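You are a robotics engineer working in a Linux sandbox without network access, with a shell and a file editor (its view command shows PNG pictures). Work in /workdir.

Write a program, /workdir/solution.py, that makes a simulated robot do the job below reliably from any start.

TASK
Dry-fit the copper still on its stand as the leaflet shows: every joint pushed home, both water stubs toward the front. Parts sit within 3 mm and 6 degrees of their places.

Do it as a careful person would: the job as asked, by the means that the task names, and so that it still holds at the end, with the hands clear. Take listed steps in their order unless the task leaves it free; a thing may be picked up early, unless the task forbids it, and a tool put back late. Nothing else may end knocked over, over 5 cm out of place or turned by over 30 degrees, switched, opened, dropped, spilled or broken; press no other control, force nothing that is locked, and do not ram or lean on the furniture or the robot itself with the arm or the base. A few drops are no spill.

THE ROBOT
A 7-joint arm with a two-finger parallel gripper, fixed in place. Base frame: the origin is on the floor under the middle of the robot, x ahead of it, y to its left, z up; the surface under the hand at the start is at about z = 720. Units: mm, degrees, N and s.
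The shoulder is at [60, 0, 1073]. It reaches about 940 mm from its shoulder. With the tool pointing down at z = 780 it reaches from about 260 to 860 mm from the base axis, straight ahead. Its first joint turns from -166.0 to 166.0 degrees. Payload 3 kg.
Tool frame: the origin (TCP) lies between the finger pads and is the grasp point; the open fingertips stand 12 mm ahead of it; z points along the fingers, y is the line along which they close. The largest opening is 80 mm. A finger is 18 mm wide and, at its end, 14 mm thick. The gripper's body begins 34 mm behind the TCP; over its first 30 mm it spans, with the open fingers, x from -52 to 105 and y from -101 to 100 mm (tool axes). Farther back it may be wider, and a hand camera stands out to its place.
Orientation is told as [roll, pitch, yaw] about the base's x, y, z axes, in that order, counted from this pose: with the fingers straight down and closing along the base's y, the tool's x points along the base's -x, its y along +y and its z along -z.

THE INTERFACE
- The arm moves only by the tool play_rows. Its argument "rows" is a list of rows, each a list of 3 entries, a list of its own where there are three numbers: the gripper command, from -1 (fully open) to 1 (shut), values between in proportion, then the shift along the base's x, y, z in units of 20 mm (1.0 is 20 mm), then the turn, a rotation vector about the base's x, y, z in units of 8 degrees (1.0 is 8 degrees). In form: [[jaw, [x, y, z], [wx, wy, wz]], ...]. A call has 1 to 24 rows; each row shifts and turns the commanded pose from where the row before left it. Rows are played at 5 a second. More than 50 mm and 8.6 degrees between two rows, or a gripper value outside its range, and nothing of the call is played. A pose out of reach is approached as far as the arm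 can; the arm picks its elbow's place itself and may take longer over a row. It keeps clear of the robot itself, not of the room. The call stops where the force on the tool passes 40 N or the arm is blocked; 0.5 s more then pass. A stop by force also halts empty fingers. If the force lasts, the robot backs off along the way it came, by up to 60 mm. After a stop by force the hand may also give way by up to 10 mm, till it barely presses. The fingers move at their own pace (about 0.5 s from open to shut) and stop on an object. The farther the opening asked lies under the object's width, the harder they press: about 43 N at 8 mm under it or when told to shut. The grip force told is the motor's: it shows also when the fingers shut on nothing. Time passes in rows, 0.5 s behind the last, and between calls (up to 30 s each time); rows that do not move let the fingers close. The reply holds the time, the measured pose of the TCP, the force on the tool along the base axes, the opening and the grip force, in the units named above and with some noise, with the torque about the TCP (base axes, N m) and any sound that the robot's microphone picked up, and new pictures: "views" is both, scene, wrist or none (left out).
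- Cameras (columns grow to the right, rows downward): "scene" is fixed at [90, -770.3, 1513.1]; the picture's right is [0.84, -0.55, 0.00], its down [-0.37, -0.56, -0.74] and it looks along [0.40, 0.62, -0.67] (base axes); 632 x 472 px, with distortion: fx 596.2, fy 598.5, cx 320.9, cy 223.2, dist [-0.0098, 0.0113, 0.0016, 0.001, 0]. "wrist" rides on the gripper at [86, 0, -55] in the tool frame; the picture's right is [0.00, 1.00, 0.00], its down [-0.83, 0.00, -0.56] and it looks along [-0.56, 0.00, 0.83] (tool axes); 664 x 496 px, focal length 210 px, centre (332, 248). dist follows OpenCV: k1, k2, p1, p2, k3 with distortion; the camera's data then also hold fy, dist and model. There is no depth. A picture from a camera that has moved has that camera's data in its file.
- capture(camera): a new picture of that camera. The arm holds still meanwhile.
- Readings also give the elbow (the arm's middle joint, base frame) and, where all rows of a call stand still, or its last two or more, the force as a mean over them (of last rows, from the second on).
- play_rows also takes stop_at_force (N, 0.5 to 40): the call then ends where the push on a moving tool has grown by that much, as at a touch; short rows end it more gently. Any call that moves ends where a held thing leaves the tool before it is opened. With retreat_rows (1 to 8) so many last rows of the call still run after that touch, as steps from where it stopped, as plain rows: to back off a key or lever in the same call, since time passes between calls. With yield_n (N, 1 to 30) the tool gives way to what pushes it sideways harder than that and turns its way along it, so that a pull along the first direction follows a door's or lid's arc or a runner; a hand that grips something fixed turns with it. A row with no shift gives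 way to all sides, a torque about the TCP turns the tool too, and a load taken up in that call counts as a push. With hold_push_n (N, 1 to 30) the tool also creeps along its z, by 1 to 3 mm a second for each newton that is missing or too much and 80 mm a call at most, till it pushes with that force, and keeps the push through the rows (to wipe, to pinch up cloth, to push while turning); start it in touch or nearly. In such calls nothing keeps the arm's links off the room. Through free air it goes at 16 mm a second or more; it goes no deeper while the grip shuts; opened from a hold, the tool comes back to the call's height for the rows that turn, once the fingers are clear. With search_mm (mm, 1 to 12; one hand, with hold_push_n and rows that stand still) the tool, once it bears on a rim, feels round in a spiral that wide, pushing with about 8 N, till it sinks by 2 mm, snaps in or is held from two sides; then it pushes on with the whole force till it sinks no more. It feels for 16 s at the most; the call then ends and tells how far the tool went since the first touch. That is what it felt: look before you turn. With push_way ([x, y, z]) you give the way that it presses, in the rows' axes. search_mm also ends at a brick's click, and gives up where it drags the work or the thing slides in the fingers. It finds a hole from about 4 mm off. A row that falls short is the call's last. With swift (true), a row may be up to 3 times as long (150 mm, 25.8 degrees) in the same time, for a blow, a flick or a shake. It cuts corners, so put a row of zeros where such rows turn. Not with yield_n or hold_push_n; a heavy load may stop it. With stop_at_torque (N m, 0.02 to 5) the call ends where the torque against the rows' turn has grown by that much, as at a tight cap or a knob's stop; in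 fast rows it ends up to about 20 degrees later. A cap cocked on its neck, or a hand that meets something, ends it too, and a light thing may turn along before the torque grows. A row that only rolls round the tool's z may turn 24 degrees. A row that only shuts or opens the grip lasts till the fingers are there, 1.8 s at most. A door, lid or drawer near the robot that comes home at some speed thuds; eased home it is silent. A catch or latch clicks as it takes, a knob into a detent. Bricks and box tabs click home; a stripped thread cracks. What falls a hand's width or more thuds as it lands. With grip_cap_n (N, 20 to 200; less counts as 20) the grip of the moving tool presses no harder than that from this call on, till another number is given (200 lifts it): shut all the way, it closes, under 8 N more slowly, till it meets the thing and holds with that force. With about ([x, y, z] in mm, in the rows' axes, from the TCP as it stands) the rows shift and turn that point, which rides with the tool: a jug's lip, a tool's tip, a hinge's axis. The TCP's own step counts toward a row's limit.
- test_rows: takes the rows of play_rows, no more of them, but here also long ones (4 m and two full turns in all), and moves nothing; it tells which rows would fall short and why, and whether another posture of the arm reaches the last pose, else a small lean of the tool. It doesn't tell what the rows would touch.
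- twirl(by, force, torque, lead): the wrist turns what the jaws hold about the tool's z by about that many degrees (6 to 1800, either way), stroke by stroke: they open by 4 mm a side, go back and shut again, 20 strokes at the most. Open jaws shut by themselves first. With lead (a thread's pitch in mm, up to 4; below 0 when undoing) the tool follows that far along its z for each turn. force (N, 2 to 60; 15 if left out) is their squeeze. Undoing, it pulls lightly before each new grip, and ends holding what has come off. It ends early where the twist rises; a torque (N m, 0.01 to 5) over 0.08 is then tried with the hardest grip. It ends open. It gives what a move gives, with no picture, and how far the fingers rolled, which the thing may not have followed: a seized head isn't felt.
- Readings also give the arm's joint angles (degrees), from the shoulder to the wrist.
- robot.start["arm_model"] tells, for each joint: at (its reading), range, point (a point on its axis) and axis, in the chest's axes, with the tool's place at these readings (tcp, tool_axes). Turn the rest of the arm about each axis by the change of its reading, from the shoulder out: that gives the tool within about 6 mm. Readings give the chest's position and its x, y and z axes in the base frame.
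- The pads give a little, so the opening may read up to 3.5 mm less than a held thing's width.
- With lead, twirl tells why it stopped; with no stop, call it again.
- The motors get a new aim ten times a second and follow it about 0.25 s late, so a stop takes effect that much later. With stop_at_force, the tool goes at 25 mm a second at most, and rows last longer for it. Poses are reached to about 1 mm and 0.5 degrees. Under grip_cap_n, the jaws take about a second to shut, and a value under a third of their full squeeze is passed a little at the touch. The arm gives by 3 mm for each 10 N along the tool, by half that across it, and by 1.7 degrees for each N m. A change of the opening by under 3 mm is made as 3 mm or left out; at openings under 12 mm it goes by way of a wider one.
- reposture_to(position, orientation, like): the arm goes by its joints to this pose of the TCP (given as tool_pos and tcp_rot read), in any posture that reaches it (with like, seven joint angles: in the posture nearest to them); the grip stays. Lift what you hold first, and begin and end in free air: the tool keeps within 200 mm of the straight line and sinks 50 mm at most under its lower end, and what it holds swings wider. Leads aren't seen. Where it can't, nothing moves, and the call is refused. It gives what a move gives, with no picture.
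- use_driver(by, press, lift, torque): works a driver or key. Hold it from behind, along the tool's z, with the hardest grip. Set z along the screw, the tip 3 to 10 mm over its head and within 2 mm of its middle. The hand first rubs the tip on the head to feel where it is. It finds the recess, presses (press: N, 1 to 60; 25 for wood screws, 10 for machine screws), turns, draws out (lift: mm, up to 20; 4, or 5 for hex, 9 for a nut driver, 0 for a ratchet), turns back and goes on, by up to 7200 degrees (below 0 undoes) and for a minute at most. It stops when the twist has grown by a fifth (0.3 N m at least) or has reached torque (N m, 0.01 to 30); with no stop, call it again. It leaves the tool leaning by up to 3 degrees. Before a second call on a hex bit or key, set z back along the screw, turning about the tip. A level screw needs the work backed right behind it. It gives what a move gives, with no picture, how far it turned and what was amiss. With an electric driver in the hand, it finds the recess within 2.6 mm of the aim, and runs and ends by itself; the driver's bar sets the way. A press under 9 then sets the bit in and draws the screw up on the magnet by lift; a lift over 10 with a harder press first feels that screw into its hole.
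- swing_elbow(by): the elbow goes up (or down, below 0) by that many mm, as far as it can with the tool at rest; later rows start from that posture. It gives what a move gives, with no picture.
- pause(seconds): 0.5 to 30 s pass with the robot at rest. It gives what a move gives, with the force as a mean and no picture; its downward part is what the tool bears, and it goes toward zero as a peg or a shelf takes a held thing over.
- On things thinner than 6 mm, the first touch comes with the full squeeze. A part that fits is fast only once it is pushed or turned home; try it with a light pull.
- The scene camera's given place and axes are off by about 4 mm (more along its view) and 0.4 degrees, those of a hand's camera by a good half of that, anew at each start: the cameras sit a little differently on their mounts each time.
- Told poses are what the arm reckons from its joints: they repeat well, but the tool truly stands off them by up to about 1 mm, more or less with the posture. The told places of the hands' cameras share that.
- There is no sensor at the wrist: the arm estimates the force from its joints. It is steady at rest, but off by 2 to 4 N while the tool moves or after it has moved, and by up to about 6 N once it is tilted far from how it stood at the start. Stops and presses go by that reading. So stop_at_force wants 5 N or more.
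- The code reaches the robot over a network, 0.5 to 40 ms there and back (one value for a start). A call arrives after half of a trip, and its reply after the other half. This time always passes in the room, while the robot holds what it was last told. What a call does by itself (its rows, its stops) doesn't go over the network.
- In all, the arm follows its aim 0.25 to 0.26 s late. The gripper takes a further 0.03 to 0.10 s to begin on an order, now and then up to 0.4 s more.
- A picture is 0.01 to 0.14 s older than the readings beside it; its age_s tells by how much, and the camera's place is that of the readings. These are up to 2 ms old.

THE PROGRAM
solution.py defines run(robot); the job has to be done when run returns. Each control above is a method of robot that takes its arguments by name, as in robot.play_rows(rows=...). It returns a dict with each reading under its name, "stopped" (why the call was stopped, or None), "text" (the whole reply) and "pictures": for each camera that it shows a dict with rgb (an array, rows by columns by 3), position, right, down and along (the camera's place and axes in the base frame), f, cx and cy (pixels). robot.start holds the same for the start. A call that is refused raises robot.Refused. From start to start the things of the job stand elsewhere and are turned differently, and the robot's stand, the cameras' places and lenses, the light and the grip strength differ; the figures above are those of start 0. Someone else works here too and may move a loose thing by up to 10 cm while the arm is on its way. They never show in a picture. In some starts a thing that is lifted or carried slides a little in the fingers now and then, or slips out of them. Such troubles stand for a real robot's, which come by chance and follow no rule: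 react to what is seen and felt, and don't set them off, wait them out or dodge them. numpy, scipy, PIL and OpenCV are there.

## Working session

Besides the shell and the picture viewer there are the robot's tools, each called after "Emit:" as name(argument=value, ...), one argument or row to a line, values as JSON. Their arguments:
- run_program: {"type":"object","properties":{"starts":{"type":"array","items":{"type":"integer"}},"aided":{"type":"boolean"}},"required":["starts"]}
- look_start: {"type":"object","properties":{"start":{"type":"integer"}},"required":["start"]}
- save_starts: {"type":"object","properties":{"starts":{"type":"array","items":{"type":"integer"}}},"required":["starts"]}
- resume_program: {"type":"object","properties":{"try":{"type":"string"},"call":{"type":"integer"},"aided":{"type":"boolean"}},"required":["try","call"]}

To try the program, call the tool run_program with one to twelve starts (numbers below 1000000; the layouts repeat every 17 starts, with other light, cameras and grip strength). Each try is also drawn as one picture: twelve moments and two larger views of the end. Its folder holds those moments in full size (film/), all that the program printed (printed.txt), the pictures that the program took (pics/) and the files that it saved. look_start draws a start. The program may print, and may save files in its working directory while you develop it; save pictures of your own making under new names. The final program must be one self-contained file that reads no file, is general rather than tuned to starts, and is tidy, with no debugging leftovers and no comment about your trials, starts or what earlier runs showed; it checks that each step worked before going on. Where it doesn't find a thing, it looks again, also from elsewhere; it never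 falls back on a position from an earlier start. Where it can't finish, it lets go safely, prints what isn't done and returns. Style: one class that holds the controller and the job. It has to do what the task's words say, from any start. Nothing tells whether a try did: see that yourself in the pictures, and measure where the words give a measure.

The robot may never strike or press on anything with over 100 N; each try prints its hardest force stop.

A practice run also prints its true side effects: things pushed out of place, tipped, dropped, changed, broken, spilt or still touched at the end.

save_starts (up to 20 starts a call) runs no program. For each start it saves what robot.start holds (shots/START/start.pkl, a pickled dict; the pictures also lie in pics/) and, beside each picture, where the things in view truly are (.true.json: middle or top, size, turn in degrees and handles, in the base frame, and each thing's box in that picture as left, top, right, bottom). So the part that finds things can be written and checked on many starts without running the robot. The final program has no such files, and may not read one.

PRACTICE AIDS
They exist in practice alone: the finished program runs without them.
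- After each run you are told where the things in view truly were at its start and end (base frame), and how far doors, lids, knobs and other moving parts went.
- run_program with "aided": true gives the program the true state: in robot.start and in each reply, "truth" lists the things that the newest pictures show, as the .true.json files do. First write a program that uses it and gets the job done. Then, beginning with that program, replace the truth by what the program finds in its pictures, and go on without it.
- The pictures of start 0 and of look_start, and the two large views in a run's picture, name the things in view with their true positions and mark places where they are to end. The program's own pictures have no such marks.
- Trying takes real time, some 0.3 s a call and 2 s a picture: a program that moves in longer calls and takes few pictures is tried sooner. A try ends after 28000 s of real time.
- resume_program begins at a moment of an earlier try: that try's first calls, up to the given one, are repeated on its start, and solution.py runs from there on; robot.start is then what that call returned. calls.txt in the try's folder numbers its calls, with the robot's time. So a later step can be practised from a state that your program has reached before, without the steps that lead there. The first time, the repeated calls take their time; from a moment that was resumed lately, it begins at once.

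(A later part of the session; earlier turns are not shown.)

```bash
cd /workdir; ls; ls dev dev/src runs; wc dev/src/*.py
```

```text
__pycache__
dev
pics
runs
shots
solution.py
start0
dev:
base.py
build.sh
cache
cal0.pkl
cam.py
dims.py
ev_find.py
ev_plan.py
fit0.py
kin.py
leaflet.png
mk.py
src
still.py
t_survey.py
tail.py
util.py

dev/src:
00_head.py
10_arm.py
20_see.py
30_kit.py
35_parts.py
40_plan.py
50_handle.py
60_job.py

runs:
002_start6
003_start0
004_start0
005_start0
006_start0
007_start0
008_start0
008_start14
008_start4
009_start1
009_start2
009_start3
009_start5
009_start6
009_start7
009_start8
010_start10
010_start11
010_start12
010_start13
010_start15
010_start16
010_start9
011_start0
012_start0
012_start4
012_start6
013_start0
014_start0
015_start0
  258  1838 12787 dev/src/00_head.py
  298  1751 15301 dev/src/10_arm.py
  236  1714 14007 dev/src/20_see.py
   75   508  4428 dev/src/30_kit.py
  154  1084  9349 dev/src/35_parts.py
  141   981  7765 dev/src/40_plan.py
  238  1383 12446 dev/src/50_handle.py
  129   712  6365 dev/src/60_job.py
 1529  9971 82448 total
```

```bash
cd /workdir; cat dev/src/00_head.py dev/src/10_arm.py
```

```text
"""Dry-fits the copper table still on its stand, in the order of the leaflet.

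The wrist camera is calibrated on the stand, and every part is found and measured by fitting its
outline to the pictures. Grasps and paths are planned against a model of the arm and the table.
Lengths are in mm, angles in degrees; a pose is a 4 x 4 matrix in the robot's base frame.
"""
from collections import Counter
from itertools import product
from types import SimpleNamespace as Record
from warnings import catch_warnings, simplefilter

import cv2
import numpy as np
from numpy.linalg import inv, norm
from scipy.spatial import cKDTree
from scipy.spatial.transform import Rotation

X, Y, Z = np.eye(3)


def shift(vector):
    """The pose that only shifts."""
    pose = np.eye(4)
    pose[:3, 3] = vector
    return pose


def turn(axis, degrees=1.0, about=(0, 0, 0)):
    """The pose that turns by axis * degrees about a point."""
    pose = np.eye(4)
    pose[:3, :3] = Rotation.from_rotvec(np.asarray(axis, float) * degrees, degrees=True).as_matrix()
    pose[:3, 3] = about - pose[:3, :3] @ about
    return pose


def apply(pose, points):
    return np.asarray(points, float) @ pose[:3, :3].T + pose[:3, 3]


def difference(a, b):
    """The shift and the rotation vector that lead from pose a to pose b."""
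    return b[:3, 3] - a[:3, 3], Rotation.from_matrix(b[:3, :3] @ a[:3, :3].T).as_rotvec(degrees=True)


def moved(pose, step, spin):
    """The pose shifted by step and turned about its own origin by the rotation vector spin."""
    return shift(step) @ turn(spin, about=pose[:3, 3]) @ pose


def between(a, b, share):
    step, spin = difference(a, b)
    return moved(a, step * share, spin * share)


def angle(a, b):
    return np.degrees(np.arctan2(norm(np.cross(a, b)), np.dot(a, b)))


def bearing(vector):
    return np.degrees(np.arctan2(vector[1], vector[0]))


def wrap(degrees):
    return (degrees + 180) % 360 - 180


def lathe(profile, bores=(0, 0), smooth=(), frame=np.eye(4)):
    """A turned shell: its (radius, height) corners, its end bores and the corners that show no edge."""
    return Record(profile=np.array(profile, float), bores=bores, smooth=smooth, frame=frame)


def tube(radius, length, bore):
    return lathe([(radius, 0), (radius, length)], (bore, bore))


def skin(lathes, grow=0.0, spacing=5):
    """Points spread over turned shells, `grow` mm outside their surface."""
    points = []
    for shell in lathes:
        profile = shell.profile + (grow, 0)
        profile[[0, -1], 1] += -grow, grow
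        for a, b in zip(profile, profile[1:]):
            for radius, height in np.linspace(a, b, int(norm(b - a) / spacing) + 2):
                around = np.linspace(0, 2 * np.pi, 4 * int(1.6 * radius / spacing + 2), endpoint=False)
                ring = np.c_[radius * np.cos(around), radius * np.sin(around), 0 * around + height]
                points.append(apply(shell.frame, ring))
    return np.vstack(points)


def shape(*lathes, boxes=()):
    """A body made of turned shells and boxes."""
    return Record(lathes=lathes, boxes=np.array(boxes, float).reshape(-1, 2, 3), points=skin(lathes))


# The parts, each with its origin in the middle of its foot.
ALONG_X = turn(Y, 90)
BRANCH = shift((0, 0, 29)) @ ALONG_X
SHAPES = {
    "boiler": shape(lathe([(59.8, 0), (59.8, 85.4)], (0, 58.65))),
    "cone": shape(lathe([(61.2, 0), (61.2, 9.3), (57, 9.3), (30.2, 45.9), (26.2, 46), (26.2, 58.5)],
                        (60, 24.75), smooth=(4,))),
    "collar": shape(tube(28.6, 26.6, 27.35)),
    "cap": shape(lathe([(26, 0), (26, 11), (30, 11.1), (30, 12.3), (22.5, 12.3), (22.5, 27.3)],
                       (24.8, 21.3), smooth=(1, 2, 4))),
    "column": shape(tube(20.5, 80.3, 19.2)),
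    "reducer": shape(lathe([(22.15, 0), (22.15, 31.4), (10.7, 49), (9.05, 50.7), (9.05, 68)],
                           (20.8, 7.75), smooth=(2,))),
    "stub": shape(tube(7.9, 46, 6.9)),
    "pipe": shape(tube(7.85, 273.9, 6.9)),
    "jacket": shape(tube(11, 120, 10.15)),
    "tee": shape(lathe([(12.35, 0), (12.35, 40), (8.95, 44), (8.95, 57.7)], (11.15, 7.95), smooth=(1, 2)),
                 lathe([(8.95, 11), (8.95, 26.7)], (0, 7.9), smooth=(0,), frame=BRANCH)),
    "swan neck": shape(
        lathe([(9, -66), (9, -50), (7.8, -49.9), (7.8, 49.9), (9, 50), (9, 66)], smooth=(0, 2, 3, 5),
              frame=shift((0, 0, 27.1)) @ ALONG_X),
        *[lathe([(9.1, 0), (9.1, 16)], (7.9, 0), smooth=(1,), frame=shift((x, 0, 0))) for x in (-75, 75)],
        *[lathe([(8, -8), (8, 8)], smooth=(0, 1), frame=shift((73 * side, 0, 24.5)) @ turn(Y, -45 * side))
          for side in (-1, 1)]),
}

PIPE_TOP = shape(lathe([(7.85, 220), (7.85, 273.9)], (0, 6.9), smooth=(0,)))

KIT = ("boiler", "cone", "collar", "cap", "column", "reducer", "stub", "pipe", "tee", "stub", "jacket", "tee", "stub",
       "swan neck")
SEARCH_ORDER = ("boiler", "cone", "swan neck", "cap", "reducer", "collar", "column", "pipe", "jacket", "stub", "tee")
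FOUND, SURE = 1.15, 1.55  # scores of a part in the overview
GONE, SEEN = 0.25, 0.36  # shares of an outline that the pictures confirm

# How each part can rest, and the steps in which it is tried turned about the vertical.
UPRIGHT, LYING, UPSIDE_DOWN = np.eye(4), turn(X, 90), turn(X, 180)
RESTS = {
    "boiler": [(UPRIGHT, [0]), (turn(X, 9), range(0, 360, 45))],
    "cone": [(UPRIGHT, [0]), (turn(X, 9), range(0, 360, 45))],
    "collar": [(UPRIGHT, [0]), (LYING, range(0, 180, 15))],
    "cap": [(UPRIGHT, [0]), (UPSIDE_DOWN, [0])],
    "column": [(UPRIGHT, [0]), (LYING, range(0, 180, 10))],
    "reducer": [(UPRIGHT, [0]), (LYING, range(0, 360, 15))],
    "stub": [(UPRIGHT, [0]), (LYING, range(0, 180, 15))],
    "pipe": [(UPRIGHT, [0]), (LYING, range(0, 180, 3))],
    "jacket": [(UPRIGHT, [0]), (LYING, range(0, 180, 6))],
    "tee": [(UPRIGHT, range(0, 360, 20)), (UPSIDE_DOWN, range(0, 360, 20))] + [
        (LYING @ turn(Z, roll), range(0, 360, 15)) for roll in (-10, 35, 70, 110, 145, 190)],
    "swan neck": [(UPRIGHT, range(0, 180, 5)), (turn(Y, 4.6), range(0, 360, 5)), (LYING, range(0, 360, 5))],
}
KEYED = ("tee", "swan neck")
REVERSIBLE = ("collar", "column", "stub", "pipe", "jacket")

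# Where each part can be gripped, the best place first: a point of the part and the width there.
HOLDS = {
    "boiler": [((0, 59.2, 73), 1.2)], "cone": [((0, 0, 60), 52.4)], "collar": [((0, 0, 19), 57.2)],
    "cap": [((0, 0, 26), 45)], "column": [((0, 0, 66), 41), ((0, 0, 55), 41)],
    "reducer": [((0, 0, 64), 18.1), ((0, 0, 22), 44.3)],
    "stub": [((0, 0, height), 15.8) for height in (38, 31, 23)],
    "pipe": [((0, 0, height), 15.7) for height in (260, 130, 160)],
    "jacket": [((0, 0, height), 22) for height in (95, 75, 110)],
    "tee": [((0, 0, height), 24.6 if height < 40 else 17.9) for height in (33, 9, 5, 52, 56)],
    "swan neck": [((x, 0, 27.1), 15.6) for x in (0, -25, 25)],
}


def template(body, count=120):
    """Points just inside a body and points in the air round it."""
    inside, outside = skin(body.lathes, -2, 3), skin(body.lathes, 7, 4)
    outside = outside[cKDTree(body.points).query(outside)[0] > 6]
    return [np.random.default_rng(0).permutation(points)[:count] for points in (inside, outside)]


TEMPLATES = {kind: template(body) for kind, body in SHAPES.items()}
PART_CLOUDS = {kind: cKDTree(skin(body.lathes, spacing=3)) for kind, body in SHAPES.items()}
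TILTS = (0, 15, 30, 45, 52, 58, 65, 72, 80, 90, 100, 108, 112, 122, 128, 135, 150, 165, 180)
HOVER, LIFTS = 50, {"pipe": 70, "jacket": 55}

# The kit's frame lies on the board under the middle of the stand; x runs from the boiler to the
# condenser and y to the back.
BOILER_AT, SOCKET_AT = np.array([-55.0, 0, 0]), np.array([95.0, 0, 0])
BOARD, PLATE = ((-420, -185, -12), (420, 115, 0)), ((-140, -75, 0), (140, 75, 10))
TABLE_LEVEL, WALL_AT = -12, 430
SOCKET = shape(lathe([(14, 10), (14, 80.4)], (0, 9.05), frame=shift(SOCKET_AT)))
STAND = shape(*SOCKET.lathes, boxes=[PLATE, BOARD])
PINS = shape(*[lathe([(5, 10), (5, 14), (2, 21.5)], smooth=(0, 1), frame=shift(BOILER_AT) @ turn(Z, way) @ shift(65.4 * X))
               for way in (30, 150, 270)])
PEGS = shape(*[lathe([(radius, 0), (radius, height), (0.1, height + 0.1)], frame=shift((x, y, 0)))
               for x, y, radius, height in ((215, 70, 19, 14), (-215, -120, 20, 12), (290, -10, 10, 16), (370, -5, 6.5, 12),
                                            (210, -10, 7, 14), (295, 75, 6.5, 50), (370, 75, 9.5, 30), (-75, -140, 7, 8),
                                            (75, -140, 7, 8))])
CRADLES, CRADLE_LEVEL = np.array([(240, -100, 0), (310, -100, 0)], float), 8
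CHOCKS = np.array([at + (x, side * y, z) for at in CRADLES for x, side, y, z in
                   product((-11.5, -8.5, 8.5, 11.5), (-1, 1), (11, 14, 17), (2, 5, 8, 11, 14))])
FITTINGS = np.vstack([SOCKET.points, PINS.points, PEGS.points, CHOCKS])
SPACE_CORNER, SPACE_CELLS, CELL = np.array([-612, -300, TABLE_LEVEL]), (408, 240, 50), 3

# The leaflet's steps: the part, the earlier steps whose parts it goes onto (none: the stand), its place
# on the first of them, and how far before its seat it has to get past a rim.
TO_FRONT = turn(Z, -90)
RISER, PIPE, LOWER_TEE, JACKET, UPPER_TEE = 6, 7, 8, 10, 11
STEPS = [Record(name=name, kind=kind, bases=bases, place=place, gates=gates) for name, kind, bases, place, gates in (
    ("boiler", "boiler", (), shift(BOILER_AT + 10 * Z), (12,)),
    ("vapour cone", "cone", (0,), shift(77 * Z), (8.4,)),
    ("collar", "collar", (1,), shift(46 * Z), (12.5,)),
    ("cap", "cap", (2,), shift(15.2 * Z), (11.4,)),
    ("column tube", "column", (3,), shift(12 * Z), (15.3,)),
    ("reducer", "reducer", (4,), shift(52.7 * Z), (27.6,)),
    ("riser stub", "stub", (5,), shift(55.7 * Z), (12.3,)),
    ("condenser pipe", "pipe", (), shift(SOCKET_AT + 40.3 * Z), (40.1,)),
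    ("lower tee", "tee", (PIPE,), shift(97.8 * Z) @ TO_FRONT @ UPSIDE_DOWN, (233.8,)),
    ("lower water stub", "stub", (LOWER_TEE,), BRANCH @ shift(15 * Z), (11.7,)),
    ("water jacket", "jacket", (PIPE, LOWER_TEE), shift(78.8 * Z), (195.1, 19)),
    ("upper tee", "tee", (PIPE, JACKET), shift(179.8 * Z) @ TO_FRONT, (94.1, 19)),
    ("upper water stub", "stub", (UPPER_TEE,), BRANCH @ shift(15 * Z), (11.7,)),
    ("swan neck", "swan neck", (RISER, PIPE), shift((75, 0, 33)), (13,)))]
HOPS = sorted(((i + j / 2, j * 0.866) for i, j in product(range(-4, 5), repeat=2) if abs(i + j) < 5), key=norm)

# The arm: modified Denavit-Hartenberg rows (a, d, alpha, sign and offset of the reading).
LINKS = ((0, 0, 0, 1, 0), (0, 0, -90, 1, 0), (0, 316, 90, 1, 0), (82.5, 0, 90, -1, 0),
         (-82.5, 384, -90, 1, 0), (0, 0, 90, -1, 180), (88, 0, 90, 1, 0))
FLANGE = shift((0, 0, 207)) @ turn(Z, 180)
JOINT_RANGE = np.array([(-145, 145), (-85, 85), (-145, 145), (38, 166), (-145, 145), (-20, 140), (-191, 101)], float)
EASY_POSTURE = np.array([0, 0, 0, 115, 0, 65, -45.0])
ARM_BALLS = np.array([  # link, centre and radius
    (2, 0, 0, -150, 62), (2, 0, 0, -80, 62), (2, 82, 60, 0, 60), (3, 0, 0, 0, 60), (3, 0, 0, 60, 60),
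    (3, -82, 70, 0, 62), (4, 0, 0, -250, 62), (4, 0, 20, -200, 60), (4, 0, 70, -150, 42), (4, 0, 85, -100, 38),
    (4, 0, 90, -50, 40), (4, 0, 80, 0, 54), (4, 0, 35, 0, 56), (5, 0, 0, 8, 56), (5, 45, 5, 0, 52),
    (5, 88, 38, 0, 48), (5, 88, 5, 0, 48), (5, 88, -25, 0, 48)], float)
HAND_BOXES = np.array([
    ((-21, -102, -104), (21, 102, -35)), ((-53, -19, -88), (-20, 19, -46)), ((-32, -32, -112), (32, 32, -70)),
    ((-30, -92, -150), (30, 104, -104)), ((-44, -22, -165), (44, 22, -110)), ((-36, -36, -165), (36, 36, -110)),
    ((20, -9, -104), (55, 9, -78)), ((55, -9, -92), (80, 9, -66)), ((74, -14, -87), (108, 14, -52))], float)
FINGER_BOXES = np.array([((-9, 0, -9), (9, 14, 12)), ((-10, 6, -20), (10, 22, -9)), ((-11, 9, -36), (11, 27, -20))], float)
BOX_CORNERS = np.array(list(product((False, True), repeat=3)))
FINGERS_DOWN = turn(Y, 180)
CAMERA_MOUNT = shift((85.5, 0, -55)) @ turn(Y, -34.23) @ turn(Z, 90)
SIGHT_LINE = turn(Y, -57)
SLIDING = (6, 0.3, 6, 0.5, 4, 0.5)  # how far a part may shift and turn between the pads


class Setback(Exception):
    """A step did not work out."""


class StillBuilder:
    """The controller and the job."""

    def __init__(self, robot):
        self.robot = robot
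        self.reading = robot.start
        self.aim = self.tool
        self.opening = 80.0
        model = robot.start["arm_model"]
        self.shoulder = np.add(robot.start["chest position"], model["point"][0])
        self.mount = CAMERA_MOUNT
        self.kit = None
        self.parts = []
        self.fitted = {}
        self.held = None
        self.tones = {}
        self.lens = self.view(robot.start["pictures"]["wrist"], robot.start)
        self.log = []  #D
        self.clutter = np.zeros((0, 3))

    # ---------------------------------------------------------------- the arm's model

    def link_frames(self, joints):
        """The frames of the seven links and of the tool, for an array of postures."""
        joints = np.atleast_2d(joints)
        frame, frames = shift(self.shoulder), []
        for reading, (a, d, alpha, sign, offset) in zip(joints.T, LINKS):
            theta, alpha = np.radians(sign * reading + offset), np.radians(alpha)
            c, s, ca, sa = np.cos(theta), np.sin(theta), np.cos(alpha), np.sin(alpha)
            step = np.zeros((len(joints), 4, 4))
            step[:, :3, 0] = np.stack([c, s * ca, s * sa], 1)
            step[:, :3, 1] = np.stack([-s, c * ca, c * sa], 1)
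            step[:, :, 2:] = ((0, a), (-sa, -sa * d), (ca, ca * d), (0, 1))
            frame = frame @ step
            frames.append(frame)
        return np.stack(frames + [frame @ FLANGE], 1)

    def tool_at(self, joints):
        return self.link_frames(joints)[0, 7]

    def solve(self, joints, pose, rounds=6, relax=0.0):
        """Leads postures to a tool pose by least joint motion; tells which of them arrive."""
        joints = np.array(joints, float, ndmin=2)
        signs = np.array([link[3] for link in LINKS])[:, None]
        half_range = np.ptp(JOINT_RANGE, axis=1) / 2
        for left in range(rounds, -1, -1):
            frames = self.link_frames(joints)
            tool, axes = frames[:, 7], frames[:, :7, :3, 2] * signs
            spin = Rotation.from_matrix(pose[:3, :3] @ tool[:, :3, :3].transpose(0, 2, 1)).as_rotvec()
            error = np.c_[(pose[:3, 3] - tool[:, :3, 3]) / 300, spin]
            if not left or (not relax and abs(error).max() < 3e-4):
                break
            levers = (tool[:, None, :3, 3] - frames[:, :7, :3, 3]) / 300
            jacobian = np.concatenate([np.cross(axes, levers), axes], 2)
            inverse = jacobian @ inv(jacobian.transpose(0, 2, 1) @ jacobian + 1e-3 * np.eye(6))
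            step = np.degrees(inverse @ error[..., None])
            if relax and left > 3:
                off = (joints - JOINT_RANGE.mean(1)) / half_range
                wish = (relax * ((EASY_POSTURE - joints) * (0.3, 1, 1, 0, 0.3, 0.3, 0) - 150 * off ** 7))[..., None]
                step += wish - inverse @ (jacobian.transpose(0, 2, 1) @ wish)
            joints += step[..., 0] / np.maximum(1, abs(step).max(1) / 25)
            if relax:
                joints = np.clip(joints, *JOINT_RANGE.T)
        inside = ((joints >= JOINT_RANGE[:, 0] - 3) & (joints <= JOINT_RANGE[:, 1] + 3)).all(1)
        return joints, inside & (norm(error, axis=1) < 4e-3)

    def postures(self, pose):
        """Different postures that reach a pose, the handiest first."""
        way = bearing(pose[:3, 3] - 200 * pose[:3, 2] - self.shoulder)
        seeds = [(way + swing, 10, -swing, 115, roll, 65, wrist)
                 for swing, roll, wrist in product((-45, 45), (-70, 0, 70), (-140, -45, 50))]
        eased, ok = self.solve(seeds + [self.joints], pose, 22, relax=0.2)
        found = list(eased[ok])
        found += list(np.compress(*self.solve(self.joints, pose, 12)[::-1], axis=0))
        if found:
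            swung = [best + (swing, 0, -swing, 0, 0, 0, 0) for best in found[:1] for swing in (-50, 50)]
            found += list(np.compress(*self.solve(swung, pose, 10)[::-1], axis=0))
        different = []
        for joints in sorted(found, key=self.awkwardness):
            if all(abs(joints - other).max() > 15 for other in different):
                different.append(joints)
        return different[:5]

    def awkwardness(self, joints):
        off = (joints - JOINT_RANGE.mean(1)) / np.ptp(JOINT_RANGE, axis=1) * 2
        return (off ** 6).sum() + (joints[2] / 90) ** 2 + abs(joints - self.joints).max() / 150

    def follow(self, joints, poses):
        """The postures that the arm passes along these poses, or None where it cannot."""
        passed = []
        for pose in poses:
            (joints,), (ok,) = self.solve(joints, pose)
            if not ok:
                return None
            passed.append(joints)
        return np.array(passed)

    @staticmethod
    def line(*corners, spacing=20):
        """Poses along straight lines through the corners."""
        poses = [corners[0]]
        for a, b in zip(corners, corners[1:]):
            step, spin = difference(a, b)
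            count = int(max(norm(step), 3 * norm(spin)) / spacing) + 1
            poses += [between(a, b, (i + 1) / count) for i in range(count)]
        return poses

    # ---------------------------------------------------------------- room to move in

    def obstacles(self, without=()):
        """Points on all that stands on the table, and on the robot's own foot."""
        foot = skin([lathe([(105, -340), (100, -200), (75, -150), (75, -40)])], spacing=12) + self.shoulder
        clouds = [foot, self.clutter] + ([] if self.kit is None else [apply(self.kit, FITTINGS)])
        clouds += [apply(part.pose, SHAPES[part.kind].points) for part in self.parts
                   if part is not self.held and not any(part is other for other in without)]
        return cKDTree(np.vstack(clouds))

    def headroom(self, points):
        """How far points are from the table, the board, the stand's plate and the wall behind."""
        if not self.parts:
            return points[..., 2] - 1020
        local = apply(inv(self.kit), points)
        slabs = self.box_distance(local.reshape(-1, 3), STAND.boxes).reshape(local.shape[:-1])
        return np.minimum.reduce([slabs, local[..., 2] - TABLE_LEVEL, WALL_AT - local[..., 1]])

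    @staticmethod
    def box_distance(points, boxes):
        outside = np.maximum(boxes[:, 0] - points[:, None], points[:, None] - boxes[:, 1])
        return (norm(np.maximum(outside, 0), axis=2) + np.minimum(outside.max(2), 0)).min(1)

    @staticmethod
    def finger_boxes(opening, shut_to=None):
        """The fingers at an opening, or the space that they sweep as they shut."""
        left = FINGER_BOXES + np.outer((opening if shut_to is None else shut_to, opening), Y / 2)
        return np.concatenate([left, np.sort(left * (1, -1, 1), axis=1)])

    def gap(self, pose, boxes, cloud, floor=True):
        """The least distance from boxes that ride on the tool to the obstacles (35 at most)."""
        points = apply(inv(pose), cloud.data)
        for axis, (low, high) in enumerate(zip(boxes.min((0, 1)), boxes.max((0, 1)))):
            points = points[(points[:, axis] > low - 35) & (points[:, axis] < high + 35)]
        least = self.box_distance(points, boxes).min(initial=35)
        if floor:
            corners = np.where(BOX_CORNERS[:, None], boxes[:, 1], boxes[:, 0])
            least = min(least, self.headroom(apply(pose, corners)).min())
        return least

    def arm_gap(self, postures, cloud):
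        """The least distance from the arm's links to the obstacles, for each posture."""
        frames = self.link_frames(postures)[:, ARM_BALLS[:, 0].astype(int)]
        centres = (frames[..., :3, :3] @ ARM_BALLS[:, 1:4, None])[..., 0] + frames[..., :3, 3]
        distance = np.minimum(cloud.query(centres, distance_upper_bound=130)[0], self.headroom(centres))
        return (distance - ARM_BALLS[:, 4]).min(1)

    def all_gap(self, joints, cloud):
        """The least distance from the arm, the hand and what it holds to the obstacles."""
        pose = self.tool_at(joints)
        least = min(self.arm_gap(joints, cloud)[0], self.gap(pose, HAND_BOXES, cloud),
                    self.gap(pose, self.finger_boxes(self.reading["width"]), cloud))
        if self.held:
            points = apply(pose @ self.held.in_hand, SHAPES[self.held.kind].points[::3])
            least = min(least, cloud.query(points, distance_upper_bound=60)[0].min(), self.headroom(points).min())
        return least

    def is_free(self, poses, margin, cloud):
        """Whether the arm can follow straight lines through these poses, clear of everything."""
        passed = self.follow(self.joints, self.line(self.tool, *poses, spacing=15))
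        if passed is None:
            return False
        margin = min(margin, self.all_gap(passed[0], cloud) - 1)
        return all(self.all_gap(joints, cloud) >= margin for joints in passed[::-1])

    def route(self, goal):
        """Postures that lead from the present one to the goal, well clear of everything."""
        cloud, start = self.obstacles(), self.joints
        ends = [(joints, self.tool_at(joints), self.all_gap(joints, cloud)) for joints in (start, goal)]

        def raised(end, height, inward):
            joints, pose, _ = end
            toward = (self.shoulder - pose[:3, 3]) * (1, 1, 0)
            pose = shift(Z * max(0, height - pose[2, 3]) + toward * inward / norm(toward)) @ pose
            (joints,), (ok,) = self.solve(joints, pose, 12)
            return joints if ok else self.solve(joints, pose, 16, relax=0.1)[0][0]

        def clear(path, margin):
            for joints in path[::2]:
                place = self.tool_at(joints)[:3, 3]
                allowed = min([margin] + [gap - 2 + 0.1 * norm(place - pose[:3, 3]) for _, pose, gap in ends])
                if self.all_gap(joints, cloud) < allowed:
                    return False
            return True

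        top = max(pose[2, 3] for _, pose, _ in ends)
        tucked = np.array([0, -25, 0, 105, 0, 100, 0.0]) + (start + goal) / 2 * (1, 0, 0, 0, 0, 0, 1)
        choices = [(None, 0, False)] + [(top + up, inward, via) for via, inward, up in
                                        product((False, True), (0, 70, 150), (0, 50, 110, 180, 260, 340))]
        for margin, (height, inward, via) in product((30, 14), choices):
            stops = [start, goal]
            if height is not None:
                stops[1:1] = [raised(ends[0], height, inward)] + [tucked] * via + [raised(ends[1], height, inward)]
            legs = [np.linspace(a, b, int(abs(b - a).max() / 1.5) + 2)[1:] for a, b in zip(stops, stops[1:])]
            if all(clear(leg, margin) for leg in legs):
                return np.vstack(legs)
        raise Setback("no clear way for the arm")

    # ---------------------------------------------------------------- motion

    @staticmethod
    def pose_of(position, angles):
        pose = shift(position)
        pose[:3, :3] = Rotation.from_euler("xyz", angles, degrees=True).as_matrix()
        return pose @ FINGERS_DOWN

    @staticmethod
    def told(pose):
        """A tool pose as the robot keeps it: position and angles in tenths."""
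        with catch_warnings():
            simplefilter("ignore")
            angles = Rotation.from_matrix((pose @ FINGERS_DOWN)[:3, :3]).as_euler("xyz", degrees=True)
        return pose[:3, 3].round(1).tolist(), angles.round(1).tolist()

    @property
    def tool(self):
        return self.pose_of(self.reading["tool_pos"], self.reading["tcp_rot"])

    @property
    def joints(self):
        return np.array(self.reading["joint angles"], float)

    def play(self, poses, rest=0, **options):
        """Moves through the poses, one a row. Tells whether the move ran to its end."""
        poses = list(poses)
        poses += [poses[-1] if poses else self.aim] * rest
        for first in range(0, len(poses), 24):
            batch = [self.pose_of(*self.told(pose)) for pose in [self.aim] + poses[first:first + 24]]
            steps = [difference(a, b) for a, b in zip(batch, batch[1:])]
            rows = [[1 - self.opening / 40, (step / 20).tolist(), (spin / 8).tolist()] for step, spin in steps]
            self.reading = self.robot.play_rows(rows=rows, **options)
            self.aim = batch[-1]
            if self.reading["stopped"]:
                self.aim = self.aim_after_stop(batch)
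                return False
        return True

    def aim_after_stop(self, batch):
        """The commanded pose after a stop: on the rows' line after a touch, else where the tool is."""
        if "row's line" not in self.reading["stopped"]:
            return self.tool
        poses = self.line(*batch, spacing=0.1)
        return min(poses, key=lambda pose: norm(pose[:3, 3] - self.reading["tool_pos"]))

    def paced(self, poses, pace):
        """Rows along a chain of poses: at most `pace` mm each, with a gentle start and end."""
        poses = [self.aim] + list(poses)
        steps = [difference(a, b) for a, b in zip(poses, poses[1:])]
        clock = np.cumsum([0] + [max(norm(step) / pace, norm(spin) / 7.5, 1e-6) for step, spin in steps])
        count = int(clock[-1] + (2 if pace > 12 and clock[-1] > 0.4 else 1))
        share = np.minimum(1, np.minimum(np.arange(1, count + 1), np.arange(count, 0, -1)) / (2 if pace > 12 else 1))
        marks = np.interp(np.cumsum(share) / share.sum() * clock[-1], clock, range(len(poses)))
        index = np.minimum(marks.astype(int), len(poses) - 2)
        return [between(poses[i], poses[i + 1], mark - i) for i, mark in zip(index, marks)]

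    def glide(self, *poses, pace=25, rest=0):
        """Moves along straight lines through free air."""
        if not self.play(self.paced(poses, pace), rest):
            raise Setback(self.reading["stopped"])

    def settle(self, pose, within=0.6):
        """Moves to a pose in free air and takes out what the arm stays off it."""
        self.glide(pose, pace=15, rest=1)
        for _ in range(3):
            step, spin = difference(self.tool, pose)
            if norm(step) < within and norm(spin) < within:
                break
            self.play([moved(self.aim, step, spin)], rest=1)
            if norm(step) > 1.3 or norm(spin) > 0.7:
                self.aim = pose

    def travel(self, goal):
        """Takes the arm to a posture."""
        path = self.route(goal)
        while len(path):
            poses = self.link_frames(path)[:, 7]
            joints, count = self.joints, 0
            for wanted, pose in zip(path, poses):
                (joints,), (ok,) = self.solve(joints, pose)
                if not ok or abs(joints - wanted).max() > 9:
                    break
                count += 1
            if count == len(path) or count >= 20:
                count = count if count == len(path) else count - 5
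                self.glide(*poses[:count], pace=32 if self.held else 45)
            else:
                count = min(len(path), count + 18)
                self.reposture(path[count - 1], poses[:count])
            path = path[count:]
        if norm(difference(self.tool, self.aim)[0]) > 3:
            self.play([], rest=3)
            pose, self.aim = self.aim, self.tool
            self.glide(pose, rest=1)

    def reposture(self, joints, poses):
        """A short stretch by the joints, where the elbow has to go another way than it would."""
        position, angles = self.told(poses[-1])
        try:
            self.reading = self.robot.reposture_to(position=position, orientation=angles, like=joints.tolist())
        except self.robot.Refused:
            self.glide(*poses)
            return
        self.aim = poses[-1]
        if self.reading["stopped"]:
            self.aim = self.tool
            raise Setback(self.reading["stopped"])

    def set_fingers(self, opening):
        self.opening = float(np.clip(opening, 0, 80))
        self.play([], rest=1)
```

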